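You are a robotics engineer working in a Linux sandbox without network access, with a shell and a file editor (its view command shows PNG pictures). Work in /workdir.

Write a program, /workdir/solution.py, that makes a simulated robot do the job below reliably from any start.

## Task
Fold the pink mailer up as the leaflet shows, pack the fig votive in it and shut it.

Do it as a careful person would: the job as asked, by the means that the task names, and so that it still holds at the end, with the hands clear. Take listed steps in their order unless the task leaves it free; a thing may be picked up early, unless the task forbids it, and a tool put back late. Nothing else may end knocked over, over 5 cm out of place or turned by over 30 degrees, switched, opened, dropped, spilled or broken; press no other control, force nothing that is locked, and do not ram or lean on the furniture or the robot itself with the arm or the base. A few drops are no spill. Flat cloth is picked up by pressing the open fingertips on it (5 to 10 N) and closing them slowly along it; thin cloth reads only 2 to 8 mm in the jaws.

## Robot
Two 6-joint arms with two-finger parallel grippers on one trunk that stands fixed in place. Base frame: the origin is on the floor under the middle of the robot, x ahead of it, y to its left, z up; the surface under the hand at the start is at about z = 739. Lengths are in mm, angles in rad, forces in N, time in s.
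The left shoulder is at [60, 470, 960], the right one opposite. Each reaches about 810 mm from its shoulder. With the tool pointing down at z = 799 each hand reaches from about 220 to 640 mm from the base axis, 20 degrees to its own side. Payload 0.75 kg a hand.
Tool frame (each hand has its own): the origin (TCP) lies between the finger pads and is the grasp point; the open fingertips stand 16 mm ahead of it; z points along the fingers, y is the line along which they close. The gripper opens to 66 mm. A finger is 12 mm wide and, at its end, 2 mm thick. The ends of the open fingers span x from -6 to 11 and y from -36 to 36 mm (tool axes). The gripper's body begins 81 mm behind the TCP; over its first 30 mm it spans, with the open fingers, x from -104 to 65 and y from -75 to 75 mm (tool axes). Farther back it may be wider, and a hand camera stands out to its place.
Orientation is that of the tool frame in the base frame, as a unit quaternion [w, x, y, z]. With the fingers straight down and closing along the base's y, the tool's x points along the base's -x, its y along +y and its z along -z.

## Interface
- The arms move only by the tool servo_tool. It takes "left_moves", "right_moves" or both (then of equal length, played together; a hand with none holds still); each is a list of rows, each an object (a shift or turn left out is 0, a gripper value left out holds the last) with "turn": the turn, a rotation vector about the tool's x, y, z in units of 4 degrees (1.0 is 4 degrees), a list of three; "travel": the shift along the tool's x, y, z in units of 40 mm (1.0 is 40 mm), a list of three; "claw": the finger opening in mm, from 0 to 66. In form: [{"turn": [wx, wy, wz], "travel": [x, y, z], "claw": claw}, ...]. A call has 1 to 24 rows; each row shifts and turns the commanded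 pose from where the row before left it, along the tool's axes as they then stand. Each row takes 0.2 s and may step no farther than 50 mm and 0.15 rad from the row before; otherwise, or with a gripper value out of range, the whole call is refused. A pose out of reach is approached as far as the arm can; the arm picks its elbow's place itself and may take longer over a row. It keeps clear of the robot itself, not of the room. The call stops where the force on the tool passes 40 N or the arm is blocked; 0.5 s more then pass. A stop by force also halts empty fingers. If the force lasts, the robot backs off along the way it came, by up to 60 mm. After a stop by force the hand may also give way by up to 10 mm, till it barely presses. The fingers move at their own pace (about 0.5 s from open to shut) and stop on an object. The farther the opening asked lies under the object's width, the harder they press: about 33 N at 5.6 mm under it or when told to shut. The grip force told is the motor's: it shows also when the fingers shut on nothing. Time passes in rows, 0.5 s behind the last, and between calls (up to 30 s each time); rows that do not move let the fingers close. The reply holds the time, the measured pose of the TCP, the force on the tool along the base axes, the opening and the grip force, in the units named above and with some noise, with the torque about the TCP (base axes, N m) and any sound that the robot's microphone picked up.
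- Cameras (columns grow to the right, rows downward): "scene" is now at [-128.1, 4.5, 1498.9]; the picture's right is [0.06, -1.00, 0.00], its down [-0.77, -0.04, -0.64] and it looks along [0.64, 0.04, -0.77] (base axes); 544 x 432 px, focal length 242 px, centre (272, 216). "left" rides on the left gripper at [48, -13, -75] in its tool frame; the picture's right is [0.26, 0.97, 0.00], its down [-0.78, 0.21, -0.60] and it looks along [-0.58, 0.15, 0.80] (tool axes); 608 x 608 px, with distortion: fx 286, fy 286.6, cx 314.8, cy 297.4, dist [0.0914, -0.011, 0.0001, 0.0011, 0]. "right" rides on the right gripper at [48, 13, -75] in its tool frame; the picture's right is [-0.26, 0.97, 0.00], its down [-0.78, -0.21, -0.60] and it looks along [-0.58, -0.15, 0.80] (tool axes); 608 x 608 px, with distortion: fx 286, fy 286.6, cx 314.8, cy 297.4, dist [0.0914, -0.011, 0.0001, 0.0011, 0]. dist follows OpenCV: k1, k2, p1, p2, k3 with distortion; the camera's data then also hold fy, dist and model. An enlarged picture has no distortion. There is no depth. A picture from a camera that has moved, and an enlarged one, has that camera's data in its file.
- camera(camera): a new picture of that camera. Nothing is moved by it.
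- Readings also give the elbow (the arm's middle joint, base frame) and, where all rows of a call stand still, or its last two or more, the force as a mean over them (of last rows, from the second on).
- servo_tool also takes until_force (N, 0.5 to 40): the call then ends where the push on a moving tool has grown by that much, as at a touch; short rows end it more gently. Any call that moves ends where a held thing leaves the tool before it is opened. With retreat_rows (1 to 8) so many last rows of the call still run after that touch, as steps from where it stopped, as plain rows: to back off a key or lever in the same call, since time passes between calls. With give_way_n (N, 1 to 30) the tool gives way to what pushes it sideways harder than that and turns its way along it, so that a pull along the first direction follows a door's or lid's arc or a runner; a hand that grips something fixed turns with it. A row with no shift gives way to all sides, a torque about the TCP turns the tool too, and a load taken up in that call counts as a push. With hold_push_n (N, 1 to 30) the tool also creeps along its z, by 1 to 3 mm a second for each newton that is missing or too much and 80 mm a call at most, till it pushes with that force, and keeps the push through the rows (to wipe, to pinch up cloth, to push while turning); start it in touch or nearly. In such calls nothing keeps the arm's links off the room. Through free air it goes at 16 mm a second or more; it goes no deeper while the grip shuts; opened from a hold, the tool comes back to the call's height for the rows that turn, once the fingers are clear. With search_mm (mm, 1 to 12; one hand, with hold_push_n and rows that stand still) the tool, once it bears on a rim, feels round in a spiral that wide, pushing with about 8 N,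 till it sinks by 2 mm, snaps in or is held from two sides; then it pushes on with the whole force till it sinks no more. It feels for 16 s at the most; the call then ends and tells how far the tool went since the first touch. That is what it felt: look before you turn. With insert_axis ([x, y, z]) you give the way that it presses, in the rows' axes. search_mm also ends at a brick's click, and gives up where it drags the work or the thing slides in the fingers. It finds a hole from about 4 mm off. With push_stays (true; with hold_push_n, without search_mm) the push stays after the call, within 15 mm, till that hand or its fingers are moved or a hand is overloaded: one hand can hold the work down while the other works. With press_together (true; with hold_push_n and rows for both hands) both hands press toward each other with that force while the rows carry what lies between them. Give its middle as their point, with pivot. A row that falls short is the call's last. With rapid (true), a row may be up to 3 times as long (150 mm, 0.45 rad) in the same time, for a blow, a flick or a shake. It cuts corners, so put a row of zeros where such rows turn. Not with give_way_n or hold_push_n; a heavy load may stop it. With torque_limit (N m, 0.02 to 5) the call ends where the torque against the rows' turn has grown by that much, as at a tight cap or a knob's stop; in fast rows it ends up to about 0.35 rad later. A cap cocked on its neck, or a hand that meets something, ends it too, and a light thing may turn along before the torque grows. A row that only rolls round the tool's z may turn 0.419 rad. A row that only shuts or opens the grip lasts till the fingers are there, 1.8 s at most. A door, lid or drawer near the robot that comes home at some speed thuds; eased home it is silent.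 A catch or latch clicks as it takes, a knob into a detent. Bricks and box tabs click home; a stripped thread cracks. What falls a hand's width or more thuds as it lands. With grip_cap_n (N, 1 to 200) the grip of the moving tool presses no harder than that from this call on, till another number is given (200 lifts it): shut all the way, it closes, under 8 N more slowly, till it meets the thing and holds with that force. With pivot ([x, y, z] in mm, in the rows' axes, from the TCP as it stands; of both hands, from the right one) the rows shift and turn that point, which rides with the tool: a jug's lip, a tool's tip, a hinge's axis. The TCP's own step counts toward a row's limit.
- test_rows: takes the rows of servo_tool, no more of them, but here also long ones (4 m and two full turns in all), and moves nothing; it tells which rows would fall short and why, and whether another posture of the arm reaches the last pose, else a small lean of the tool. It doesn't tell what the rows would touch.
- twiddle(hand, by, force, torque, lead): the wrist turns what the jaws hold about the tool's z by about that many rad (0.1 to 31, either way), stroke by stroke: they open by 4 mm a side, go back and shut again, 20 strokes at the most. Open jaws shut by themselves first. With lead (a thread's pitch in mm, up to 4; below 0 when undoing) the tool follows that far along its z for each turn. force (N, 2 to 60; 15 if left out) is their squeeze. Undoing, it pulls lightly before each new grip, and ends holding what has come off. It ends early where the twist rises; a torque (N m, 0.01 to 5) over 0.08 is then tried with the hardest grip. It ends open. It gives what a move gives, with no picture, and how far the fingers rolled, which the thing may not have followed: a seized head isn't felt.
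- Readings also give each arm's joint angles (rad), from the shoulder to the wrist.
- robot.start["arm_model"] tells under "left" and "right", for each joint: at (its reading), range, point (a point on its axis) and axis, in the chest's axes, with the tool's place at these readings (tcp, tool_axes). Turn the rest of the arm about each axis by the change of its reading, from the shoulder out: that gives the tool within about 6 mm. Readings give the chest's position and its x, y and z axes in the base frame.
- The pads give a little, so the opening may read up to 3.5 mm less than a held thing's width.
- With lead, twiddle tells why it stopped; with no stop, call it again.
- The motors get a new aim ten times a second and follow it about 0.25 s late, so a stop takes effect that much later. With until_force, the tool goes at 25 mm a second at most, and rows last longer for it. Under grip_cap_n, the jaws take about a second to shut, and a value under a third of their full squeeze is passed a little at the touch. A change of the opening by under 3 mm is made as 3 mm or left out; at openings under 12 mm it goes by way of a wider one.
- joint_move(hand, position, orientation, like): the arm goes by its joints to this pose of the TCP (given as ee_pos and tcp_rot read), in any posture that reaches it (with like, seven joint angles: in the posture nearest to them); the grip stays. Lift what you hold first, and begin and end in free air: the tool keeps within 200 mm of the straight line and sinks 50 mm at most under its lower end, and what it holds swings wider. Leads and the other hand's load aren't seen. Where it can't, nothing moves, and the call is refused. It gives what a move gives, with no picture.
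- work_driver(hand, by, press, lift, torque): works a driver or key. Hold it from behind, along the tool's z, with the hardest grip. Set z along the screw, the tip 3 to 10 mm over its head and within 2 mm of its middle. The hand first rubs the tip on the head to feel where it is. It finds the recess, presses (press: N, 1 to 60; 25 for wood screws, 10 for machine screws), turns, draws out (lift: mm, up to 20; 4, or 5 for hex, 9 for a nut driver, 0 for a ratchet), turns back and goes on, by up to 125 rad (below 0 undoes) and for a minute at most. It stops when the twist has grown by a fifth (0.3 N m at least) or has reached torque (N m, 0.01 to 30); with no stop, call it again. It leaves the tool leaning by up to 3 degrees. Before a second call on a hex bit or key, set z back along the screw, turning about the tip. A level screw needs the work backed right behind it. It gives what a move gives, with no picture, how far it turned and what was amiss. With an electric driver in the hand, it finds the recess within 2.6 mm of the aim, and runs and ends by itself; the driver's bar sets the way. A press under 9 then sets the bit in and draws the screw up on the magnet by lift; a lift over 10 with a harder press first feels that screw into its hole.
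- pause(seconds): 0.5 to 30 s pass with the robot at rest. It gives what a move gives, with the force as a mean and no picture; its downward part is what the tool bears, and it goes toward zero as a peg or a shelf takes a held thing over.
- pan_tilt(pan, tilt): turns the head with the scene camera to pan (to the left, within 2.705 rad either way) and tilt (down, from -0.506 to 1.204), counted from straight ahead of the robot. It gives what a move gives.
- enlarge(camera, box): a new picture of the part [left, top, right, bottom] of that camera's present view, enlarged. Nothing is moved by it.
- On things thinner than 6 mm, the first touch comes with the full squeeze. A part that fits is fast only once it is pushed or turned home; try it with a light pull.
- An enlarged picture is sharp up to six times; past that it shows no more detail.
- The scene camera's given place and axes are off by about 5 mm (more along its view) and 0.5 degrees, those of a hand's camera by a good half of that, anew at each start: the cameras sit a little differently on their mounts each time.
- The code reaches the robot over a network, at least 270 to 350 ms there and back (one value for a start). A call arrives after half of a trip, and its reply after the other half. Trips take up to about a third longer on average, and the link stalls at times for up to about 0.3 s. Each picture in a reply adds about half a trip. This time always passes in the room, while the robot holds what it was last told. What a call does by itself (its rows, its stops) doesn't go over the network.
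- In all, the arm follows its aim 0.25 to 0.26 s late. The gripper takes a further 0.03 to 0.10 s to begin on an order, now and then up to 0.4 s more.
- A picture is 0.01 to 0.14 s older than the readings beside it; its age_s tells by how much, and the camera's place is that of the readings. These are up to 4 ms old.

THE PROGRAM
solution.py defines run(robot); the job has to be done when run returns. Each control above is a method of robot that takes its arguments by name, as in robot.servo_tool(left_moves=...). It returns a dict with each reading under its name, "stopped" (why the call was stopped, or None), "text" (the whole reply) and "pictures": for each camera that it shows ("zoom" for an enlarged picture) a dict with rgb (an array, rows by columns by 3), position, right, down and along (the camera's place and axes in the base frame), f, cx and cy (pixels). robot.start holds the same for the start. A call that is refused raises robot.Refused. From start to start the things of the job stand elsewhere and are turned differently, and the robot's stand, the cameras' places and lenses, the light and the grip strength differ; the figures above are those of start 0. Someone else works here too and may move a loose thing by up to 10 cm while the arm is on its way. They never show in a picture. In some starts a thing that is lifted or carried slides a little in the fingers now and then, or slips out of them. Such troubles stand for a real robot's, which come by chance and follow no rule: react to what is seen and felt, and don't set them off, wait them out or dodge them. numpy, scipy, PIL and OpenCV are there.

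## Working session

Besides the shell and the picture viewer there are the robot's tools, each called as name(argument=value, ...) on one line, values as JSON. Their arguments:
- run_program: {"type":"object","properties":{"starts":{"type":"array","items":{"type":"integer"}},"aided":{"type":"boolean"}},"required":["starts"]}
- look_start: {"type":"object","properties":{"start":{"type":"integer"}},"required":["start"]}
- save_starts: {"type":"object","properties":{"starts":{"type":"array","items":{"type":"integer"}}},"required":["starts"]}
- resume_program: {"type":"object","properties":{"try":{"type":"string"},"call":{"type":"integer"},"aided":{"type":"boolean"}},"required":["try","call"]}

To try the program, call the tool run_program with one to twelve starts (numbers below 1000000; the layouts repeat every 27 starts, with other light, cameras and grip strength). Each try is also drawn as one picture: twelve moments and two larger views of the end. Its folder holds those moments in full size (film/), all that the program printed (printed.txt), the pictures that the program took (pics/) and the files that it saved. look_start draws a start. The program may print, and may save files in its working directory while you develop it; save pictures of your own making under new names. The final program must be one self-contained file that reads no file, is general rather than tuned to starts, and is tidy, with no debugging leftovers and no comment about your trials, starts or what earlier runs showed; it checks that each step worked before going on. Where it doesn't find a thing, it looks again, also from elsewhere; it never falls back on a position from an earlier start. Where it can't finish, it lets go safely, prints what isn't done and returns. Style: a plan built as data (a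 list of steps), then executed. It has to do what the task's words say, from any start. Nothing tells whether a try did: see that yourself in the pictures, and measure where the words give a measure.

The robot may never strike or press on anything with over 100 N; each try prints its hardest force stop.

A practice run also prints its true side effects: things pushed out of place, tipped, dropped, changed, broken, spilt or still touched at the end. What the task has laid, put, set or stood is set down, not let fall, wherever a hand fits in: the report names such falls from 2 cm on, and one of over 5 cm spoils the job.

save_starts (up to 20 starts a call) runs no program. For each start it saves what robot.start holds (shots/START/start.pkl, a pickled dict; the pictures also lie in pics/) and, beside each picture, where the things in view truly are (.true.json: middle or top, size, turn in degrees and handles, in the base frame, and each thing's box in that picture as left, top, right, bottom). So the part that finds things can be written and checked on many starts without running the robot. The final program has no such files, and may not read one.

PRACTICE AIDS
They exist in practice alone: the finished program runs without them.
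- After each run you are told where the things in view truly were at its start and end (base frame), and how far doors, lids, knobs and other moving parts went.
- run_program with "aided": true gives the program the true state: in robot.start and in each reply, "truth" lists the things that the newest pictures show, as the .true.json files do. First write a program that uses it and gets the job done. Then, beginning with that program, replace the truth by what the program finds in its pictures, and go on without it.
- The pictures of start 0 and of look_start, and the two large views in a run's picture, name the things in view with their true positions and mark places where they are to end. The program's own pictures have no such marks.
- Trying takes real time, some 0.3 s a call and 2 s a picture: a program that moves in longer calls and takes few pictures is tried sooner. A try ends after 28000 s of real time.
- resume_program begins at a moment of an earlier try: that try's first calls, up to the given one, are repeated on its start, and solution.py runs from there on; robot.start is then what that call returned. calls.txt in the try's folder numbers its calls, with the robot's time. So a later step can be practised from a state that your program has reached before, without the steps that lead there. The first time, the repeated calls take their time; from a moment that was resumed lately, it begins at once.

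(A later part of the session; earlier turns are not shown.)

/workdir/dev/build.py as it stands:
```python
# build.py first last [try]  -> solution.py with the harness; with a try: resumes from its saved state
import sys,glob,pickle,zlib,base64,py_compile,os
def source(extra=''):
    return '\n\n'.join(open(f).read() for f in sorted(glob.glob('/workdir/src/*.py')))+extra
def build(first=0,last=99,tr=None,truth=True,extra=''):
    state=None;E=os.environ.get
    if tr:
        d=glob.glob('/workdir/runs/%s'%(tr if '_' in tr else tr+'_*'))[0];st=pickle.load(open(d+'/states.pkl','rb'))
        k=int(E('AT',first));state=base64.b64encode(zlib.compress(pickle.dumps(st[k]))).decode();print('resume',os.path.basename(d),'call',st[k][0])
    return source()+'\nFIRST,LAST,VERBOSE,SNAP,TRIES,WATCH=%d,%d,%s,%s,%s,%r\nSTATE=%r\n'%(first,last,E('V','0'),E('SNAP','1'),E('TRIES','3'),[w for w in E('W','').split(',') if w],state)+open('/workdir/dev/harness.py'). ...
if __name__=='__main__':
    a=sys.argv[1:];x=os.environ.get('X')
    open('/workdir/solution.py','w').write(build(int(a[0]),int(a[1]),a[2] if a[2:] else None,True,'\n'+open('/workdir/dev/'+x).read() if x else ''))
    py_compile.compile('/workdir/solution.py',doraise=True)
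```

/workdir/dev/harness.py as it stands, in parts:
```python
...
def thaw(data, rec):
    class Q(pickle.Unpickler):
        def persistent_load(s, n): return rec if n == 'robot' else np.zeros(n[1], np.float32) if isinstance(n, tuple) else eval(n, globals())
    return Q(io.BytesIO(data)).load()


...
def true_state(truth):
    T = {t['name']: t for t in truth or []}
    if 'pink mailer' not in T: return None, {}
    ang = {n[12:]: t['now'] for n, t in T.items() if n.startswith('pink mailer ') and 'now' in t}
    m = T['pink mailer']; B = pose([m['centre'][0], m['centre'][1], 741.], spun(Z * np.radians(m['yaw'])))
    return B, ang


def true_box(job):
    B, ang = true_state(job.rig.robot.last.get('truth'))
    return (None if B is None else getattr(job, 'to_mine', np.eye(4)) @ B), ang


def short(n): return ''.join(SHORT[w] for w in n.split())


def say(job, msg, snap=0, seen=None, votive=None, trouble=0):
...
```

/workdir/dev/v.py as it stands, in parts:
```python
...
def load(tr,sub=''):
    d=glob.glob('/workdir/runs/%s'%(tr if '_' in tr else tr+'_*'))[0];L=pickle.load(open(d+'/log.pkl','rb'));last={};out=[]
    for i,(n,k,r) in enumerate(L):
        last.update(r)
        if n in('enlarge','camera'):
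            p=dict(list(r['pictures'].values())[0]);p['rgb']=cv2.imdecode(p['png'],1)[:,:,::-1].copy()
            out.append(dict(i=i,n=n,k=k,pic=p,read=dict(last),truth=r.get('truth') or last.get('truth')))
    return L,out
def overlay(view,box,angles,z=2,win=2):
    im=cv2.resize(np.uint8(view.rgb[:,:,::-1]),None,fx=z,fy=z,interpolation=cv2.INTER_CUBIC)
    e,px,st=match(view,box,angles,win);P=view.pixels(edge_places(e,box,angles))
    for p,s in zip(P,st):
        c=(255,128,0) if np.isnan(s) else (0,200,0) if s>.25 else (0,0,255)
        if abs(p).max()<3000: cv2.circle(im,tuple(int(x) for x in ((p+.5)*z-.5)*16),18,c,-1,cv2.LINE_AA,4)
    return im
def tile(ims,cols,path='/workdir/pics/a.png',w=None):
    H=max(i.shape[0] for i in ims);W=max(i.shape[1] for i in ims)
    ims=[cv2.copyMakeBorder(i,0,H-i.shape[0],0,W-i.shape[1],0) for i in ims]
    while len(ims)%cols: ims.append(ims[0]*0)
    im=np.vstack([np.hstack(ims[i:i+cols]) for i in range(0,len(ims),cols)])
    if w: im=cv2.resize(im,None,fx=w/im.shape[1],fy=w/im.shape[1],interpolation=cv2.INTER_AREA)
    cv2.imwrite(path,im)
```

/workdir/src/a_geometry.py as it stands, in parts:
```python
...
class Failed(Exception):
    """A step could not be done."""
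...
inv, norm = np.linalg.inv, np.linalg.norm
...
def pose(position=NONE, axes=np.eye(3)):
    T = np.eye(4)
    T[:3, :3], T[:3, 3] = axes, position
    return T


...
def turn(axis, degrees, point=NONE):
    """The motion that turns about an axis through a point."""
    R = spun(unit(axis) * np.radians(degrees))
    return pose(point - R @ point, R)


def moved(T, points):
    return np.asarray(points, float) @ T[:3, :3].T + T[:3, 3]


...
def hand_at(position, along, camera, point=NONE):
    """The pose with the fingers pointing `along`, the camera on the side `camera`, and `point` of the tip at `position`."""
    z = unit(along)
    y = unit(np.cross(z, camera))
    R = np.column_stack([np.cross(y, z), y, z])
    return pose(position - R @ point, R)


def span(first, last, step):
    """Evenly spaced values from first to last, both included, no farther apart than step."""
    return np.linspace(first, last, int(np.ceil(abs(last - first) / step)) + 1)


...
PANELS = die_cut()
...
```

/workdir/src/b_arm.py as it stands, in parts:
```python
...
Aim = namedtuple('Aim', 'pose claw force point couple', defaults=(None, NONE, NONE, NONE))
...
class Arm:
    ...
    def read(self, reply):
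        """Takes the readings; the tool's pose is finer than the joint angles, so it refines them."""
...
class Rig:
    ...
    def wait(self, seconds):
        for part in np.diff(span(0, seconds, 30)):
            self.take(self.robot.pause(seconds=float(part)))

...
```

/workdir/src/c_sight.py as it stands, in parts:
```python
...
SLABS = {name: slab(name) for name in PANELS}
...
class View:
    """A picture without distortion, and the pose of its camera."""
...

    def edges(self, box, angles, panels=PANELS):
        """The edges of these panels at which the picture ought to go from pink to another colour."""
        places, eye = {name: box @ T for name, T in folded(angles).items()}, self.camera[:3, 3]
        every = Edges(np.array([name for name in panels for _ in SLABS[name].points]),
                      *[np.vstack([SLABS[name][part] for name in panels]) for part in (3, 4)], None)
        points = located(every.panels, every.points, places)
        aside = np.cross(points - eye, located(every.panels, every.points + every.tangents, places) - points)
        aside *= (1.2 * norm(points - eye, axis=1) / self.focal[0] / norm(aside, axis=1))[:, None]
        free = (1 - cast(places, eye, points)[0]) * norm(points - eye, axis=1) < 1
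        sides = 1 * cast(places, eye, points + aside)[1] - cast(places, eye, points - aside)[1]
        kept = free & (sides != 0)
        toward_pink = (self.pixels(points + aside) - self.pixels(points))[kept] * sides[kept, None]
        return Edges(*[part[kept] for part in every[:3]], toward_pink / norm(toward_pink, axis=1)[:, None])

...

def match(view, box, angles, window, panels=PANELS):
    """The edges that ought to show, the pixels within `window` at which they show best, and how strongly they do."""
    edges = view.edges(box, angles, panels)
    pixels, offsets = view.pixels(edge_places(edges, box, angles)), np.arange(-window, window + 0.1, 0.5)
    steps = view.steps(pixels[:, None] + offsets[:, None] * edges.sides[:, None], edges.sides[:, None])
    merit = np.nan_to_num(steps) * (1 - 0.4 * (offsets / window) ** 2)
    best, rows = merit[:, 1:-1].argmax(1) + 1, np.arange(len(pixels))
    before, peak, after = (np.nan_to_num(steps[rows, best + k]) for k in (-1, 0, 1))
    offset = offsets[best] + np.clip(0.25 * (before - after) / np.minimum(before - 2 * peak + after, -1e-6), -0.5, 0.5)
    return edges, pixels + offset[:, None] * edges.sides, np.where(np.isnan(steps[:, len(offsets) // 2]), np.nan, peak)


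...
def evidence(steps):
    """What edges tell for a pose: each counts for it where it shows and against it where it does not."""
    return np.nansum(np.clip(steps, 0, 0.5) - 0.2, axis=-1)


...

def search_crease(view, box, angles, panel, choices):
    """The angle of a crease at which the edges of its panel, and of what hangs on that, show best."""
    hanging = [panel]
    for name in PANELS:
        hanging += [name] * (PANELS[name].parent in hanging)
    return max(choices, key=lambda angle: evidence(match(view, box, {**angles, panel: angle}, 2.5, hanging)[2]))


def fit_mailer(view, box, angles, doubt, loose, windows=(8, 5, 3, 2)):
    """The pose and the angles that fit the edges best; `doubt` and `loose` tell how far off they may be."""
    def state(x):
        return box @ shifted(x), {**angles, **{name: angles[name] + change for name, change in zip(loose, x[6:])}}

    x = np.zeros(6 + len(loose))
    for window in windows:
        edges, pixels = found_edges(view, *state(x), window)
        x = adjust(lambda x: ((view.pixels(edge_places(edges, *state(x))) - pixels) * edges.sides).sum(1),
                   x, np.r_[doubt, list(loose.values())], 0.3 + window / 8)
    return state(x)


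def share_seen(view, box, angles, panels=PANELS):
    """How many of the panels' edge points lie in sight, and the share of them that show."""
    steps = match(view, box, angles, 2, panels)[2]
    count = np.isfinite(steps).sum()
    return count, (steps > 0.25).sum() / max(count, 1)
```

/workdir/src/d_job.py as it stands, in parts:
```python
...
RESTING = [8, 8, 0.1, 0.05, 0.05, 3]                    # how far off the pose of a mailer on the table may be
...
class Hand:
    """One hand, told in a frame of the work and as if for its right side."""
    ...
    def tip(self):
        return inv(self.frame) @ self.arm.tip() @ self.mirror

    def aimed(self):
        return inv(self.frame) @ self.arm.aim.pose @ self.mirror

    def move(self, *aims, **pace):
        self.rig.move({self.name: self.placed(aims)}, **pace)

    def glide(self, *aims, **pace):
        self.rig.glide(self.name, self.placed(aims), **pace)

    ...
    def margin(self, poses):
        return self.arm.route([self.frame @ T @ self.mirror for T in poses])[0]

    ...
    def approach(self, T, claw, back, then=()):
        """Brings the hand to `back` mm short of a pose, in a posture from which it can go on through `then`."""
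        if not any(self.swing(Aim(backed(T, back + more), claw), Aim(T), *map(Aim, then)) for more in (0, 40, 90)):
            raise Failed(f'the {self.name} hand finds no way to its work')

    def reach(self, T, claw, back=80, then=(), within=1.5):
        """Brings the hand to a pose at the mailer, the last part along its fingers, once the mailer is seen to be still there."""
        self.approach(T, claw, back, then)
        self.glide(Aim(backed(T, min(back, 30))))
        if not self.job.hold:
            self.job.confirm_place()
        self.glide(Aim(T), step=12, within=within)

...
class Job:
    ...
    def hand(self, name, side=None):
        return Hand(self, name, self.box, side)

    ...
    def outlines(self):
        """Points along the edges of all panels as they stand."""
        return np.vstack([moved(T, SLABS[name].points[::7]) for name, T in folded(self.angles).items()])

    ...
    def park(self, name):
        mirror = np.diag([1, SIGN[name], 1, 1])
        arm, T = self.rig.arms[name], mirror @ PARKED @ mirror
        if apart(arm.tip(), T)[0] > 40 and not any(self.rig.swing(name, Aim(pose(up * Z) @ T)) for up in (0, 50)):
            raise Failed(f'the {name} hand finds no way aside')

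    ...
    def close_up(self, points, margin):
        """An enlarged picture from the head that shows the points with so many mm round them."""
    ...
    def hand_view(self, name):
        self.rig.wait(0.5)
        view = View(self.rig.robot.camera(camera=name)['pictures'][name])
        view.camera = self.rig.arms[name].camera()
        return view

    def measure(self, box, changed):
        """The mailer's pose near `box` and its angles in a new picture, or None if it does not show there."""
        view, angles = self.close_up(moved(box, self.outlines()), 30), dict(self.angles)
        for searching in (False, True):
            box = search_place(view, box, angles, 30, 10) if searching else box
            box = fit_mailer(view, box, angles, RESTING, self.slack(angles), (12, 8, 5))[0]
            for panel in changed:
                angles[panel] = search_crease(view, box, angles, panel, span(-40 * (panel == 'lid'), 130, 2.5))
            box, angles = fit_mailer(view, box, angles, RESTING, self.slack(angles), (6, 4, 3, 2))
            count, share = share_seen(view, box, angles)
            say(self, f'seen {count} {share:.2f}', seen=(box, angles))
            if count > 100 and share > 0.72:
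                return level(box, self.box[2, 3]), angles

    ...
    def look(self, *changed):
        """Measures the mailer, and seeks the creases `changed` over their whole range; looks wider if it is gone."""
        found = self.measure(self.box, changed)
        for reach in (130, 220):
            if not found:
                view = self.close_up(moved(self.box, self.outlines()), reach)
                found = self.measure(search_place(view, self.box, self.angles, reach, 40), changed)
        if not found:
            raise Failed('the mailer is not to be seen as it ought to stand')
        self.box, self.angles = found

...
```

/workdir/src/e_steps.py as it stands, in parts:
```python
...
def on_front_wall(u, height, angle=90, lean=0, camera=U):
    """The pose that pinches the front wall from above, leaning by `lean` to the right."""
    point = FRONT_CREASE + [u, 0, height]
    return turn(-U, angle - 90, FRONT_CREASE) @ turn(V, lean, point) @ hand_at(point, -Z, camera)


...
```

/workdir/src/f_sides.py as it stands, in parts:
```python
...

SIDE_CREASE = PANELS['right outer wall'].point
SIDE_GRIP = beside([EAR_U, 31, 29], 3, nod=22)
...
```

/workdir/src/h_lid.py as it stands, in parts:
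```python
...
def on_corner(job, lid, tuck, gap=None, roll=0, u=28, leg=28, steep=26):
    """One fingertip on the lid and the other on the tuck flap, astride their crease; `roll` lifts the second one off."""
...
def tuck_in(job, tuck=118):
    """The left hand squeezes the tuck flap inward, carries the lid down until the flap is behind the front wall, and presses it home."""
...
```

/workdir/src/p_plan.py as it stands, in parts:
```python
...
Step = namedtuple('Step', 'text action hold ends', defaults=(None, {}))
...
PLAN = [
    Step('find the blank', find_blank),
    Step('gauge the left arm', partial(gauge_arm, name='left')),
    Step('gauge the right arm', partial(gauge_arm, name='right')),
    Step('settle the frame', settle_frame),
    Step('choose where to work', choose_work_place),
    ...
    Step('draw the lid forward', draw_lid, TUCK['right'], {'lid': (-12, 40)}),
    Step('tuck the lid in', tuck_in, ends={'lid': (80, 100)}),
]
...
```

```bash
cd /workdir/dev; cat > vs.py <<'E'
# cases(run): the last close-up of each step with the job's state
from v import *
class Fake: pass
def states(tr):
    d=glob.glob('/workdir/runs/%s'%tr)[0];return {k:(n,thaw(b,Fake())) for k,(n,b) in pickle.load(open(d+'/states.pkl','rb')).items()}
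def shots(tr):
    L,P=load(tr);S=states(tr);job=S[max(S)][1];ang=dict.fromkeys(PANELS,0.);at={}
    for i,(n,k,r) in enumerate(L):
        B,a=true_state(r.get('truth'));ang.update({n:x for n,x in a.items() if n in PANELS})
        if B is not None: box=job.to_mine@B
        at[i]=(box,dict(ang))
    out=[]
    for p in P:
        if p['n']=='enlarge':
            step=max(k for k in S if S[k][0]<p['i']+min(s[0] for s in S.values()))
            out.append(dict(i=p['i'],step=step,pic=p['pic'],corr=job.correction,box=at[p['i']][0],ang=at[p['i']][1],job=S[step][1]))
    return out
E
cat > vt1.py <<'E'
from vs import *
ims=[]
for tr,step,panel in [('067_start10',12,'left outer wall'),('067_start4',13,'right outer wall'),('067_start1',21,'lid'),('067_start6',21,'lid')]:
    s=[s for s in shots(tr) if s['step']==step][-1];view=View(s['pic'],s['corr'])
    ims.append(overlay(view,s['box'],s['ang'],1));a=search_crease(view,s['box'],s['ang'],panel,span(0,130,2.5));print(tr,s['ang'][panel],a)
    ims.append(overlay(view,s['box'],{**s['ang'],panel:a if abs(a-s['ang'][panel])>10 else 95 if step<20 else 54},1))
tile(ims,2,w=1300)
E
python vt1.py
```

```text
067_start10 48.7 92.5
067_start4 47.7 47.5
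067_start1 91.1 37.5
067_start6 91.2 55.0
```

View /workdir/pics/a.png

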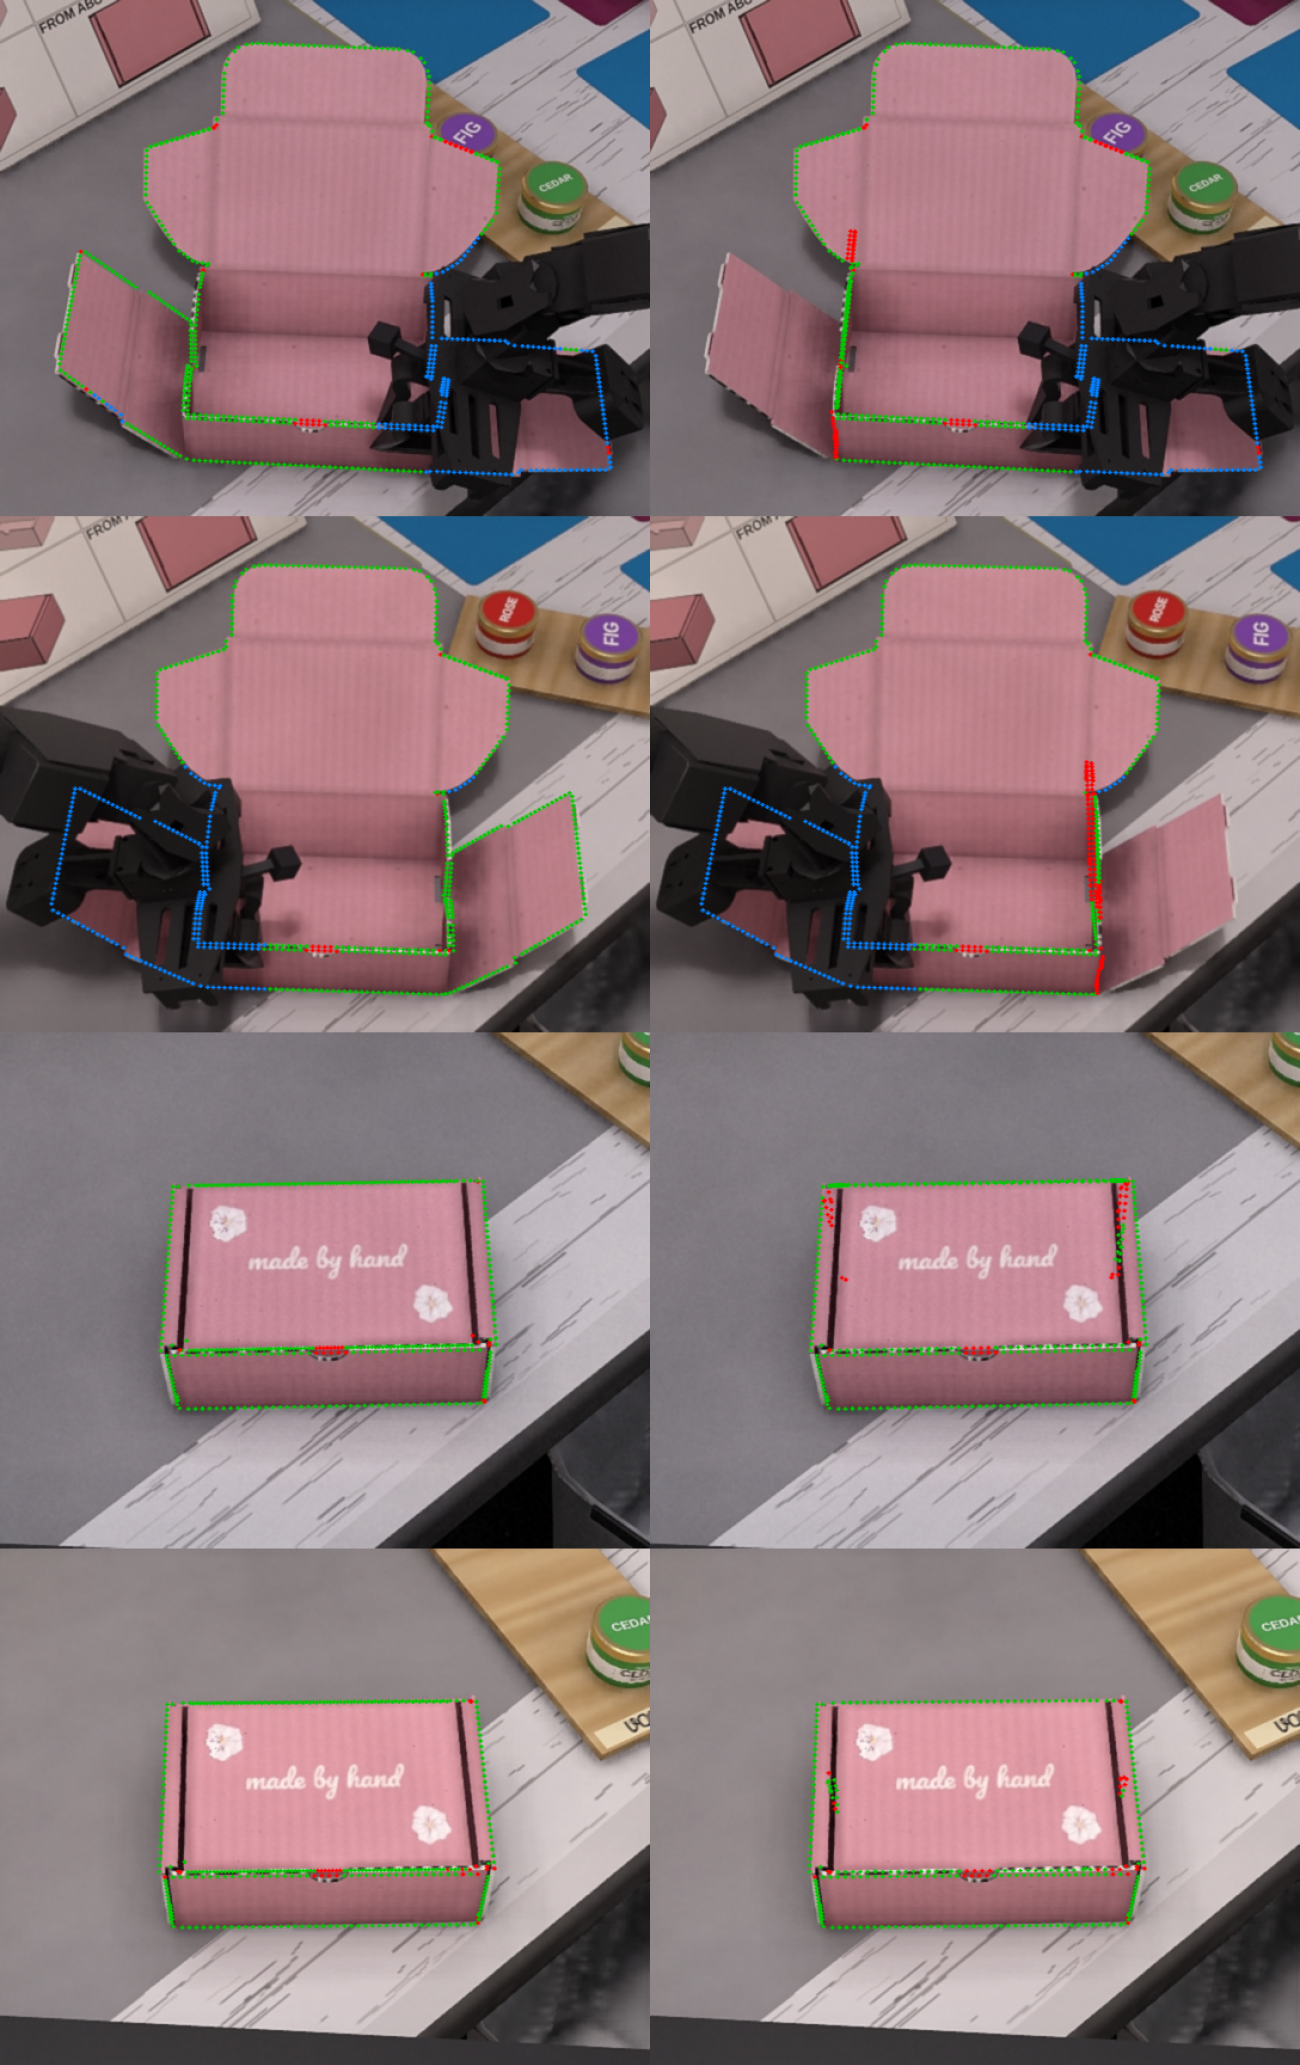

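```bash
cd /workdir/dev; cat > vt2.py <<'E'
from vs import *
import os
f='/tmp/cases.pkl'
if not os.path.exists(f):
    C=[]
    for tr in ['067_start%d'%n for n in (1,4,5,6,8,10)]:
        S=shots(tr)
        for step in range(5,21):
            ss=[s for s in S if s['step']==step]
            if ss and PLAN[step].ends:
                s=ss[-1];C.append((tr,step,s['pic'],s['corr'],s['box'],s['ang']))
    pickle.dump(C,open(f,'wb'))
C=pickle.load(open(f,'rb'))
def old(view,box,angles,panel,a):
    hanging=[panel]
    for name in PANELS: hanging+=[name]*(PANELS[name].parent in hanging)
    return evidence(match(view,box,{**angles,panel:a},2.5,hanging)[2])
def new(view,box,angles,panel,a):
    edges,pixels,steps=match(view,box,{**angles,panel:a},2.5)
    cells=np.round(np.c_[pixels/6,edges.sides]).astype(int)
    return evidence(steps[np.unique(cells,axis=0,return_index=True)[1]])
for tr,step,pic,corr,box,ang in C:
    view=View(pic,corr);box,ang2=fit_mailer(view,box,ang,RESTING,{n:2 for n in PANELS if abs(ang[n])>8},(4,3,2));out=''
    for panel in PLAN[step].ends:
        A=span(-40*(panel=='lid'),130,2.5)
        for fn in (old,new):
            e=np.array([fn(view,box,ang2,panel,a) for a in A]);near=abs(A-ang[panel])<9
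            out+=' %s %d: %+.0f m%.0f |'%(short(panel),ang[panel],A[e.argmax()]-ang[panel],e[near].max()-e[~near].max())
    print(tr[4:],step,out,flush=True)
E
time timeout 570 python vt2.py
```

```text
start1 5  f 60: +2 m51 | f 60: +2 m7 |
start1 6  f 84: +1 m15 | f 84: +1 m27 |
start1 7  b 80: -1 m66 | b 80: -1 m35 | lid -24: -1 m22 | lid -24: +2 m11 |
start1 8  Rbe 88: -1 m9 | Rbe 88: -1 m7 |
start1 9  Rfe 88: -1 m9 | Rfe 88: +1 m4 |
start1 10  Lbe 88: +1 m7 | Lbe 88: +1 m5 |
start1 11  Lfe 89: -2 m8 | Lfe 89: +3 m4 |
start1 12  Lo 42: +0 m16 | Lo 42: +0 m22 |
start1 13  Ro 46: -1 m4 | Ro 46: -1 m24 |
start1 17  tuck 69: +0 m29 | tuck 69: +0 m27 |
start1 18  Rlidw 95: -0 m19 | Rlidw 95: -0 m16 |
start1 19  Llidw 99: +1 m16 | Llidw 99: +1 m14 |
start1 20  lid 19: +1 m29 | lid 19: +1 m30 |
start4 5  f 59: +3 m24 | f 59: +3 m12 |
start4 6  f 84: +0 m25 | f 84: +0 m23 |
start4 7  b 80: -0 m68 | b 80: -3 m35 | lid -27: +2 m32 | lid -27: +2 m16 |
start4 8  Rbe 88: -1 m3 | Rbe 88: -1 m3 |
start4 9  Rfe 89: +1 m7 | Rfe 89: -2 m3 |
start4 10  Lbe 87: -0 m7 | Lbe 87: -0 m5 |
start4 11  Lfe 88: -1 m8 | Lfe 88: -1 m4 |
start4 12  Lo 41: +53 m-9 | Lo 41: +1 m21 |
start4 13  Ro 47: -0 m6 | Ro 47: -0 m21 |
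start4 17  tuck 66: -2 m15 | tuck 66: -2 m14 |
start4 18  Rlidw 96: -2 m9 | Rlidw 96: +1 m8 |
start4 19  Llidw 98: +2 m20 | Llidw 98: +2 m16 |
start4 20  lid 18: -1 m43 | lid 18: -1 m42 |
start5 5  f 61: +3 m51 | f 61: +3 m15 |
start5 6  f 84: +0 m31 | f 84: +0 m26 |
start5 7  b 80: -0 m65 | b 80: -0 m33 | lid -27: +3 m31 | lid -27: +3 m14 |
start5 8  Rbe 88: -1 m8 | Rbe 88: -1 m5 |
start5 9  Rfe 87: -0 m6 | Rfe 87: -0 m4 |
start5 10  Lbe 88: -1 m8 | Lbe 88: -1 m6 |
start5 11  Lfe 88: -1 m7 | Lfe 88: -1 m4 |
start5 12  Lo 43: -0 m3 | Lo 43: -0 m23 |
start5 13  Ro 42: +0 m19 | Ro 42: +0 m25 |
start5 17  tuck 70: -0 m14 | tuck 70: -0 m14 |
start5 18  Rlidw 97: -2 m13 | Rlidw 97: +0 m10 |
start5 19  Llidw 97: -0 m18 | Llidw 97: -0 m16 |
start5 20  lid 19: +0 m53 | lid 19: +0 m54 |
start6 5  f 61: +3 m42 | f 61: +3 m12 |
start6 6  f 84: +0 m21 | f 84: +0 m24 |
start6 7  b 80: -3 m66 | b 80: -3 m35 | lid -26: +2 m31 | lid -26: +2 m13 |
start6 8  Rbe 89: -2 m7 | Rbe 89: -2 m5 |
start6 9  Rfe 89: +0 m7 | Rfe 89: -2 m5 |
start6 10  Lbe 89: -2 m7 | Lbe 89: -2 m5 |
start6 11  Lfe 88: -1 m8 | Lfe 88: +1 m5 |
start6 12  Lo 42: -0 m16 | Lo 42: -0 m25 |
start6 13  Ro 42: +0 m21 | Ro 42: +0 m24 |
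start6 17  tuck 69: -2 m22 | tuck 69: -2 m20 |
start6 18  Rlidw 98: -1 m13 | Rlidw 98: -1 m10 |
start6 19  Llidw 97: -0 m16 | Llidw 97: -0 m12 |
start6 20  lid 18: -1 m49 | lid 18: -1 m49 |
start8 5  f 60: +2 m15 | f 60: +2 m6 |
start8 6  f 84: +0 m31 | f 84: +0 m31 |
start8 7  b 80: -0 m72 | b 80: -3 m37 | lid -23: +1 m28 | lid -23: -1 m14 |
start8 8  Rbe 87: +0 m8 | Rbe 87: -2 m6 |
start8 9  Rfe 89: -2 m11 | Rfe 89: +3 m4 |
start8 10  Lbe 88: -0 m6 | Lbe 88: +2 m6 |
start8 11  Lfe 89: -2 m8 | Lfe 89: -2 m5 |
start8 12  Lo 42: -0 m17 | Lo 42: -0 m22 |
start8 13  Ro 42: +0 m8 | Ro 42: +0 m21 |
start8 17  tuck 68: -1 m19 | tuck 68: -1 m20 |
start8 18  Rlidw 96: +1 m25 | Rlidw 96: +1 m20 |
start8 19  Llidw 97: -0 m11 | Llidw 97: -0 m9 |
start8 20  lid 18: -1 m49 | lid 18: -1 m52 |
start10 5  f 61: +3 m36 | f 61: +3 m16 |
start10 6  f 84: +0 m24 | f 84: +0 m26 |
start10 7  b 82: -2 m61 | b 82: -2 m33 | lid -26: -1 m25 | lid -26: -1 m11 |
start10 8  Rbe 90: -0 m5 | Rbe 90: -0 m3 |
start10 9  Rfe 88: -1 m6 | Rfe 88: -1 m3 |
start10 10  Lbe 88: -1 m3 | Lbe 88: -1 m4 |
start10 11  Lfe 88: -1 m8 | Lfe 88: -1 m4 |
start10 12  Lo 48: +44 m-12 | Lo 48: -1 m20 |
real	2m6.468s
user	2m6.136s
sys	0m0.401s
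```

```bash
cd /workdir/dev; cat > vt3.py <<'E'
from vs import *
for n in (1,4,5,6,8):
    job=states('067_start%d'%n)[21][1];hand=job.hand('right');print(n,job.box[:2,3])
    for tilt in (50,60,70):
        print('  ',tilt,[[round(hand.margin([pose(60*Z)@turn(Z,b)@turn(V,tilt)@turn(Z,r)@hand_at(d*Z,-Z,-U)]),2) for b in (10,25,40)] for d,r in((150,0),(150,90),(150,-90))])
E
python vt3.py | sed 's/np.float64//g'
```

```text
1 [371.07  61.16]
   50 [[(0.5), (0.5), (0.1)], [(0.52), (0.52), -inf], [(0.43), (0.41), (-0.02)]]
   60 [[(0.5), (0.5), -inf], [(0.52), (0.51), -inf], [(0.46), (0.39), -inf]]
   70 [[(0.5), (0.5), -inf], [(0.51), (0.51), -inf], [(0.48), (0.43), -inf]]
4 [358.49  26.7 ]
   50 [[(0.5), (0.5), (0.5)], [(0.52), (0.52), (0.51)], [(0.44), (0.41), (0.12)]]
   60 [[(0.5), (0.5), (0.43)], [(0.52), (0.52), (0.42)], [(0.46), (0.42), (0.13)]]
   70 [[(0.51), (0.5), (0.05)], [(0.52), (0.51), (0.03)], [(0.48), (0.44), (0.11)]]
5 [375.99  -2.91]
   50 [[(0.5), (0.5), (0.5)], [(0.52), (0.52), (0.51)], [(0.44), (0.39), (0.15)]]
   60 [[(0.51), (0.5), (0.5)], [(0.52), (0.52), (0.51)], [(0.48), (0.37), (0.24)]]
   70 [[(0.51), (0.5), (0.19)], [(0.52), (0.52), (0.18)], [(0.48), (0.48), (0.24)]]
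6 [342.31  14.28]
   50 [[(0.5), (0.5), (0.5)], [(0.52), (0.52), (0.51)], [(0.43), (0.41), (0.23)]]
   60 [[(0.51), (0.5), (0.5)], [(0.52), (0.52), (0.51)], [(0.48), (0.45), (0.33)]]
   70 [[(0.51), (0.5), (0.21)], [(0.52), (0.52), (0.21)], [(0.48), (0.48), (0.26)]]
8 [357.53  82.48]
   50 [[(0.5), (0.5), (0.04)], [(0.52), (0.52), -inf], [(0.44), (0.42), (0.0)]]
   60 [[(0.5), (0.5), -inf], [(0.52), (0.51), -inf], [(0.47), (0.42), -inf]]
   70 [[(0.5), (0.5), -inf], [(0.51), (0.51), -inf], [(0.49), (0.4), -inf]]
```

```bash
cd /workdir; python - <<'E'
s=open('src/c_sight.py').read()
a=s.index("def search_crease("); b=s.index("def fit_mailer(")
s=s[:a]+'''def search_crease(view, box, angles, panel):
    """The angle of a crease at which the edges show best; edges that fall on one spot of the picture count once."""
    def merit(angle):
        edges, pixels, steps = match(view, box, {**angles, panel: angle}, 2.5)
        return evidence(steps[np.unique(np.round(np.c_[pixels / 6, edges.sides]), axis=0, return_index=True)[1]])

    return max(span(91, -44, 2.5) if panel == 'lid' else span(0, 130, 2.5), key=merit)


'''+s[b:]
s=s.replace('''    def edges(self, box, angles, panels=PANELS):
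        """The edges of these panels at which''','''    def edges(self, box, angles):
        """The edges at which''')
s=s.replace("for name in panels for _ in SLABS[name].points]),","for name in PANELS for _ in SLABS[name].points]),").replace("for name in panels]) for part in (3, 4)]","for name in PANELS]) for part in (3, 4)]")
s=s.replace("def match(view, box, angles, window, panels=PANELS):","def match(view, box, angles, window):").replace("view.edges(box, angles, panels)","view.edges(box, angles)")
s=s.replace('''def share_seen(view, box, angles, panels=PANELS):
    """How many of the panels' edge points''','''def share_seen(view, box, angles):
    """How many edge points''').replace("match(view, box, angles, 2, panels)","match(view, box, angles, 2)")
open('src/c_sight.py','w').write(s)
s=open('src/d_job.py').read()
s=s.replace('''    def measure(self, box, changed):
        """The mailer's pose near `box` and its angles in a new picture, or None if it does not show there."""
        view, angles = self.close_up(moved(box, self.outlines()), 30), dict(self.angles)
''','''    def side_view(self, box):
        """A picture from the right hand, from behind the box's side."""
        hand = Hand(self, 'right', box)
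        vantages = [pose(60 * Z) @ turn(Z, bearing) @ turn(V, 60) @ hand_at(150 * Z, -Z, -U) for bearing in (35, 25, 15, 0)]
        hand.approach(max(vantages, key=lambda T: hand.margin([T]) > 0.1), 66, 0)
        view = self.hand_view('right')
        self.park('right')
        return view

    def measure(self, box, changed, view=None):
        """The mailer's pose near `box` and its angles in a new picture, or None if it does not show there."""
        view, angles = view or self.close_up(moved(box, self.outlines()), 30), dict(self.angles)
''')
s=s.replace("search_crease(view, box, angles, panel, span(-40 * (panel == 'lid'), 130, 2.5))","search_crease(view, box, angles, panel)")
s=s.replace('''        """Measures the mailer, and seeks the creases `changed` over their whole range; looks wider if it is gone."""''','''        """Measures the mailer, and seeks the creases `changed` over their whole range; looks wider if it is gone.

        From the head, a lid that leans forward has the outline of a shut one, so that is looked at from the side."""''')
s=s.replace('''        if not found:
            raise Failed('the mailer is not''','''        if found and 'lid' in changed and found[1]['lid'] > 28:
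            found = self.measure(found[0], changed, self.side_view(found[0]))
        if not found:
            raise Failed('the mailer is not''')
open('src/d_job.py','w').write(s)
s=open('src/h_lid.py').read()
s+='''

def press_home(job):
    """The shut fingers press the lid down near its front edge."""
    hand, home = job.hand('left'), pose(14 * V) @ on_front_wall(-20, 60, 90, 15, -U)
    hand.reach(pose(55 * Z) @ home, 0, back=30, then=[home])
    hand.move(Aim(home, 0, -10 * Z), step=3, rest=3)
    hand.glide(Aim(pose(20 * Z) @ home), Aim(pose(70 * Z) @ home), step=8)
    job.park('left')


def shut_lid(job):
    if job.angles['lid'] < 68:
        tuck_in(job)
    else:
        press_home(job)
'''
open('src/h_lid.py','w').write(s)
s=open('src/p_plan.py').read()
s=s.replace("Step('tuck the lid in', tuck_in, ends={'lid': (80, 100)})","Step('shut the lid', shut_lid, ends={'lid': (85, 97)})")
open('src/p_plan.py','w').write(s)
E
cat > dev/x7.py <<'E'
def shut_twice(job):
    shut_lid(job); job.angles['lid']=91; job.look('lid'); say(job,'first'); press_home(job)
PLAN[21]=PLAN[21]._replace(action=shut_twice)
E
V=1 SNAP=0 X=x7.py python dev/build.py 21 21 067_start8
```

```text
resume 067_start8 call 468
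```

resume_program(try="067_start8", call=468, aided=true)

```text
start 8: the program ran to its end; ended at 1274 s after 92 calls; force stops 0; side effects: none; picture: runs/068_start8/film.png
truly, at the start (base frame, mm): pink mailer middle [428.0, 88.0, 742.0], turned -45.0 degrees; fig votive middle [648.0, -89.0, 768.0], turned -37.0 degrees; pink mailer inside top [431.0, 91.0, 744.0], turned -45.0 degrees; pink mailer left wall top middle [321.0, 195.0, 742.0], turned to -0.0 degrees (shut 90.0, open 0.0); pink mailer left outer wall middle [344.0, 172.0, 742.0], turned to -0.0 degrees (shut 90.0, open 0.0); pink mailer left inner wall middle [298.0, 218.0, 742.0], turned to -0.0 degrees (shut 90.0, open 0.0); pink mailer left back ear middle [410.0, 226.0, 743.0], turned to -0.0 degrees (shut 90.0, open 0.0); pink mailer left front ear middle [290.0, 106.0, 742.0], turned to 0.0 degrees (shut 90.0, open 0.0); pink mailer left lid wing middle [479.0, 279.0, 743.0], turned to 0.0 degrees (shut 90.0, open 0.0); pink mailer back wall middle [489.0, 149.0, 743.0], turned to 0.2 degrees (shut 90.0, open 0.0); grey silicone mat middle [517.0, 160.0, 741.0], turned -135.0 degrees; pink mailer front wall middle [367.0, 28.0, 742.0], turned to 0.0 degrees (shut 90.0, open 0.0); pink mailer lid middle [548.0, 209.0, 743.0], turned to 0.1 degrees (shut 90.0, open 0.0); pink mailer tuck flap middle [605.0, 266.0, 744.0], turned to -0.0 degrees (shut 90.0, open 0.0); pink mailer right back ear middle [565.0, 71.0, 743.0], turned to -0.0 degrees (shut 90.0, open 0.0); pink mailer right outer wall middle [511.0, 5.0, 742.0], turned to -0.0 degrees (shut 90.0, open 0.0)
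truly, at the end (base frame, mm): pink mailer middle [353.0, 86.0, 742.0], turned -85.0 degrees; pink mailer inside top [357.0, 86.0, 744.0], turned -85.0 degrees; pink mailer left wall top middle [346.0, 170.0, 801.0], turned to 88.8 degrees (shut 90.0, open 0.0); stencil wallet middle [566.0, 573.0, 904.0], turned -135.0 degrees; pink mailer left lid wing middle [344.0, 160.0, 788.0], turned to 96.5 degrees (shut 90.0, open 0.0); cling film box middle [467.0, 672.0, 930.0], turned -135.0 degrees; pink mailer left outer wall middle [346.0, 174.0, 772.0], turned to 89.5 degrees (shut 90.0, open 0.0); pink mailer left inner wall middle [347.0, 167.0, 772.0], turned to 90.5 degrees (shut 90.0, open 0.0); pink mailer left back ear middle [377.0, 173.0, 770.0], turned to 89.5 degrees (shut 90.0, open 0.0); pink mailer left front ear middle [315.0, 168.0, 771.0], turned to 89.5 degrees (shut 90.0, open 0.0); baking paper roll middle [511.0, 646.0, 886.0], turned -135.0 degrees; pink mailer lid middle [355.0, 86.0, 809.0], turned to 80.5 degrees (shut 90.0, open 0.0); pink mailer tuck flap middle [300.0, 81.0, 791.0], turned to 97.6 degrees (shut 90.0, open 0.0); pink mailer back wall middle [409.0, 90.0, 772.0], turned to 90.9 degrees (shut 90.0, open 0.0); pink mailer front wall middle [297.0, 81.0, 771.0], turned to 89.4 degrees (shut 90.0, open 0.0); grey woven basket middle [533.0, 685.0, 858.0], turned -135.0 degrees
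truly, parts that move: pink mailer left wall top turns from 90 (shut) to 0 (open) degrees: -0 at the start, -0 to 98.1 on the way, 88.8 at the end; pink mailer left outer wall turns from 90 (shut) to 0 (open) degrees: -0 at the start, -0 to 90.5 on the way, 89.5 at the end; pink mailer left inner wall turns from 90 (shut) to 0 (open) degrees: -0 at the start, -0 to 109.7 on the way, 90.5 at the end; pink mailer left back ear turns from 90 (shut) to 0 (open) degrees: -0 at the start, -13.1 to 152.5 on the way, 89.5 at the end; pink mailer left front ear turns from 90 (shut) to 0 (open) degrees: 0 at the start, -11.1 to 154.6 on the way, 89.5 at the end; pink mailer left lid wing turns from 90 (shut) to 0 (open) degrees: 0 at the start, -10.4 to 167.2 on the way, 96.5 at the end; pink mailer back wall turns from 90 (shut) to 0 (open) degrees: 0.2 at the start, -2.1 to 142.4 on the way, 90.9 at the end; pink mailer front wall turns from 90 (shut) to 0 (open) degrees: 0 at the start, 0 to 141.7 on the way, 89.4 at the end
== 21 shut the lid (468, 1056s)
  seen 451 0.97 err 0,0,0 
  astride box 0,0,0 0/0 fig 26,9,20/0 f=90 b=90 lid=18 tuck=71 Lfe=90 Lbe=90 Llidw=98 Lo=90 Lt=82 Li=97 Rlidw=96 Rt=81 Ri=98 |l -26,16,165 e0,-1,0 r0,0,0 F-5,-6,2 g62 
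  squeezed box 0,-1,0 1/0 lid=22 tuck=116 |l -25,12,147 e1,0,3 r0,0,0 F3,6,-3 g33 
  in box 0,-1,0 1/0 lid=69 tuck=120 Rfe=90 |l -24,-36,85 e2,-1,2 r0,0,0 F3,2,6 g31 
  off box 0,-1,0 1/0 tuck=103 |l -26,-48,100 e0,0,1 r0,0,0 F-2,-4,5 g56 
  home box 0,-1,0 1/0 lid=91 tuck=89 Lt=89 Li=91 |l -25,-52,69 e1,1,4 r2,0,0 F-8,-6,18 g56 
  seen 323 0.97 err 0,0,0 Lt-7 Li+6
  seen 219 0.97 err -1,-1,0 Lt-7 Li+6
  first box 1,1,0 0/0 
  seen 300 0.95 err 0,0,0 Lt-7 Li+6
  seen 273 0.98 err 0,1,0 Lt-7 Li+6 lid+5 tuck-8
  seen 202 0.98 err -1,-1,0 Lt-7 Li+6 tuck-8
TROUBLE the card does not stand as it should []
  TROUBLE the card does not stand as it should box 1,1,0 0/0 lid=81 tuck=97 
  seen 273 0.98 err 0,1,0 Lt-7 Li+6 lid+7 tuck-8
  seen 205 0.98 err 0,-1,0 Lt-7 Li+6 tuck-8
  seen 217 0.97 err 0,1,0 tuck-8 Lt-7 Li+6
  seen 269 0.98 err 0,1,0 Lt-7 Li+6 lid+7 tuck-8
  seen 199 0.97 err 0,-1,0 Lt-7 Li+6 tuck-8
  first box 0,1,0 0/0 
  seen 177 0.99 err 0,1,0 tuck-8 Lt-7 Li+6
  seen 318 0.93 err 0,1,0 Lt-7 Li+6 lid-38 tuck-8
  seen 196 0.97 err -1,-1,0 Lt-7 Li+6 tuck-8
TROUBLE the card does not stand as it should []
  TROUBLE the card does not stand as it should box 1,1,0 0/0 
  seen 320 0.93 err 0,1,0 Lt-7 Li+6 lid-38 tuck-8
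  seen 195 0.97 err -1,0,0 Lt-7 Li+6 tuck-8
  seen 183 0.99 err 0,1,0 tuck-8 Lt-7 Li+6
  seen 273 0.98 err 0,1,0 Lt-7 Li+6 lid+8 tuck-8
  seen 194 0.97 err -1,0,0 Lt-7 Li+6 tuck-8
  first box 1,0,0 0/0 
  seen 180 0.99 err 0,1,0 tuck-8 Lt-7 Li+6
  seen 273 0.98 err 0,1,0 Lt-7 Li+6 lid+6 tuck-8
  seen 199 0.97 err 0,0,0 Lt-7 Li+6 tuck-7
TROUBLE the card does not stand as it should []
  TROUBLE the card does not stand as it should box 0,0,0 0/0 
FAILED the card does not stand as it should
```

```bash
cd /workdir/dev; cat > vt4.py <<'E'
from vs import *
import sys
tr=sys.argv[1];L,P=load(tr);S=states(tr);job=S[max(S)][1]
for i,(n,k,r) in list(enumerate(L))[int(sys.argv[2]):int(sys.argv[3])]:
    B,a=true_state(r.get('truth'));s=''
    if 'left_ee_pos' in r:
        for h,arm in job.rig.arms.items():
            arm.read(r);T=inv(job.box)@arm.tip()
            if T[2,3]<200: s+='%s %s F%s g%.0f'%(h[0],T[:3,3].round(),(job.box[:3,:3].T@arm.force).round(),arm.gap)
    print(i,n,r.get('t'),{short(n):x for n,x in a.items() if n in sys.argv[4].split(',')},s,r.get('heard') or '')
E
python vt4.py 068_start8 6 48 'lid,tuck flap,front wall'
```

```text
6 servo_tool 1069.1 {'tuck': 115.5, 'lid': 22.4, 'f': 89.5} l [-25.  12. 147.] F[ 3.  6. -3.] g33 
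7 servo_tool 1073.5 {'tuck': 120.5, 'lid': 68.8, 'f': 89.5} l [-24. -36.  85.] F[3. 2. 6.] g31 
8 servo_tool 1077.2 {'tuck': 103.3, 'lid': 69.2, 'f': 89.5} l [-26. -48. 100.] F[-2. -4.  5.] g56 
9 servo_tool 1079.1 {'tuck': 100.5, 'lid': 75.9, 'f': 89.5} l [-25. -50.  91.] F[1. 3. 5.] g56 
10 servo_tool 1081.0 {'tuck': 95.5, 'f': 89.5, 'lid': 83.6} l [-25. -52.  80.] F[1. 3. 5.] g56 
11 servo_tool 1082.8 {'tuck': 89.2, 'f': 89.1, 'lid': 90.4} l [-26. -53.  70.] F[-5. -5. 13.] g56 
12 servo_tool 1084.3 {'f': 89.1, 'tuck': 88.6, 'lid': 91.0} l [-25. -52.  69.] F[-8. -6. 18.] g56 
13 servo_tool 1087.6 {'lid': 91.0, 'f': 89.1, 'tuck': 88.6} l [-25. -54. 105.] F[ 4.  5. -8.] g56 
14 servo_tool 1089.2 {'lid': 91.0, 'f': 89.1, 'tuck': 88.6} l [-26. -55. 165.] F[-1.  1. -6.] g56 
15 joint_move 1092.2 {'lid': 91.0, 'tuck': 88.6, 'f': 89.1}  
16 enlarge None {'lid': 91.0, 'tuck': 88.6, 'f': 89.1}  
17 servo_tool 1095.5 {'lid': 91.0, 'tuck': 88.6, 'f': 89.1}  
18 joint_move 1098.1 {'lid': 91.0, 'tuck': 88.6, 'f': 89.1} r [106.  75. 136.] F[  8. -16.   1.] g66 
19 pause 1099.4 {'lid': 91.0, 'tuck': 88.6, 'f': 89.1} r [105.  76. 135.] F[  8. -14.   2.] g66 
20 camera None {'lid': 91.0, 'tuck': 88.6, 'f': 89.1}  
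21 joint_move 1102.6 {'lid': 91.0, 'tuck': 88.6, 'f': 89.1}  
22 servo_tool 1105.4 {'lid': 91.0, 'tuck': 88.6, 'f': 89.1}  
23 joint_move 1108.8 {'lid': 91.0, 'f': 89.1, 'tuck': 88.6} l [ 11. -45. 144.] F[-8. -4. -0.] g0 
24 servo_tool 1110.1 {'lid': 91.0, 'f': 89.1, 'tuck': 88.6} l [ 12. -45. 145.] F[-7. -4. -1.] g0 
25 enlarge None {'lid': 91.0, 'f': 89.1, 'tuck': 88.6}  
26 servo_tool 1112.5 {'lid': 91.0, 'f': 89.1, 'tuck': 88.6} l [ 19. -43. 116.] F[1. 1. 3.] g0 
27 servo_tool 1117.8 {'f': 89.3, 'tuck': 88.0, 'lid': 91.5} l [ 13. -49.  60.] F[-5. -5. 24.] g0 
28 servo_tool 1121.0 {'lid': 80.9, 'tuck': 97.3, 'f': 89.3} l [ 18. -44. 130.] F[-0. -1. -4.] g0 
29 joint_move 1124.5 {'lid': 80.9, 'tuck': 97.3, 'f': 89.3}  
30 enlarge None {'lid': 80.9, 'tuck': 97.3, 'f': 89.3}  
31 joint_move 1129.1 {'lid': 80.9, 'tuck': 97.3, 'f': 89.3} r [106.  76. 135.] F[  9. -16.   1.] g66 
32 pause 1130.5 {'lid': 80.9, 'tuck': 97.3, 'f': 89.3} r [105.  76. 135.] F[  7. -15.   1.] g66 
33 camera None {'lid': 80.9, 'tuck': 97.3, 'f': 89.3}  
34 joint_move 1133.7 {'lid': 80.9, 'tuck': 97.3, 'f': 89.3}  
35 enlarge None {'lid': 80.9, 'tuck': 97.3, 'f': 89.3}  
36 joint_move 1139.7 {'lid': 80.9, 'tuck': 97.3, 'f': 89.3} r [106.  76. 135.] F[  8. -17.   2.] g66 
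37 pause 1141.0 {'lid': 80.9, 'tuck': 97.3, 'f': 89.3} r [106.  76. 135.] F[  8. -15.   2.] g66 
38 camera None {'lid': 80.9, 'tuck': 97.3, 'f': 89.3}  
39 joint_move 1144.2 {'lid': 80.9, 'tuck': 97.3, 'f': 89.3}  
40 joint_move 1149.0 {'lid': 80.9, 'tuck': 97.3, 'f': 89.3} l [ 12. -44. 144.] F[-7. -4.  0.] g0 
41 servo_tool 1150.2 {'lid': 80.9, 'tuck': 97.3, 'f': 89.3} l [ 12. -44. 145.] F[-7. -4. -0.] g0 
42 enlarge None {'lid': 80.9, 'tuck': 97.3, 'f': 89.3}  
43 servo_tool 1152.6 {'lid': 80.9, 'tuck': 97.3, 'f': 89.3} l [ 20. -44. 116.] F[1. 1. 2.] g0 
44 servo_tool 1157.9 {'f': 89.4, 'tuck': 88.0, 'lid': 91.5} l [ 15. -49.  60.] F[-6. -3. 17.] g0 
45 servo_tool 1161.2 {'lid': 80.7, 'tuck': 97.5, 'f': 89.4} l [ 20. -44. 130.] F[-1. -1. -4.] g0 
46 joint_move 1164.7 {'lid': 80.7, 'tuck': 97.5, 'f': 89.4}  
47 enlarge None {'lid': 80.7, 'tuck': 97.5, 'f': 89.4}  
```

```bash
cd /workdir; cat > dev/x7.py <<'E'
def shut_twice(job):
    def show(m):
        B,a=true_box(job);print(m,{short(n):a.get(n) for n in('lid','tuck flap','front wall','back wall','left lid wing','right lid wing')},job.hand('left').tip()[:3,3].round(),job.rig.arms['left'].force.round())
    def again(step,secs=0):
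        hand=job.hand('left');T=on_corner(job,93,118,56,72)
        hand.reach(pose(45*Z)@T.pose,56,back=30,then=[T.pose]);hand.move(T._replace(force=-3*Z),step=3);job.rig.wait(secs+.5);show(' down')
        hand.glide(Aim(pose(40*Z)@hand.aimed()),step=step);show('corner %s %s'%(step,secs));hand.glide(Aim(pose(60*Z)@hand.aimed()));job.park('left')
    def press(step,secs=0,u=-20,F=10):
        hand, home = job.hand('left'), pose(14 * V) @ on_front_wall(u, 60, 90, 15, -U)
        hand.reach(pose(55 * Z) @ home, 0, back=30, then=[home])
        hand.move(Aim(home, 0, -F * Z), step=3, rest=3);job.rig.wait(secs+.5);show(' down')
        for h in (4,8,12,16,24): hand.glide(Aim(pose(h * Z) @ home), step=step);show('  %d'%h)
        hand.glide(Aim(pose(70 * Z) @ home), step=8);show('press %s %s'%(step,secs));job.park('left')
    shut_lid(job); job.angles['lid']=91; show('first')
    again(4); press(1); again(4); again(1,50); press(1,u=50,F=3)
PLAN[21]=PLAN[21]._replace(action=shut_twice,ends={})
E
SNAP=0 X=x7.py python dev/build.py 21 21 067_start8
```

```text
resume 067_start8 call 468
```

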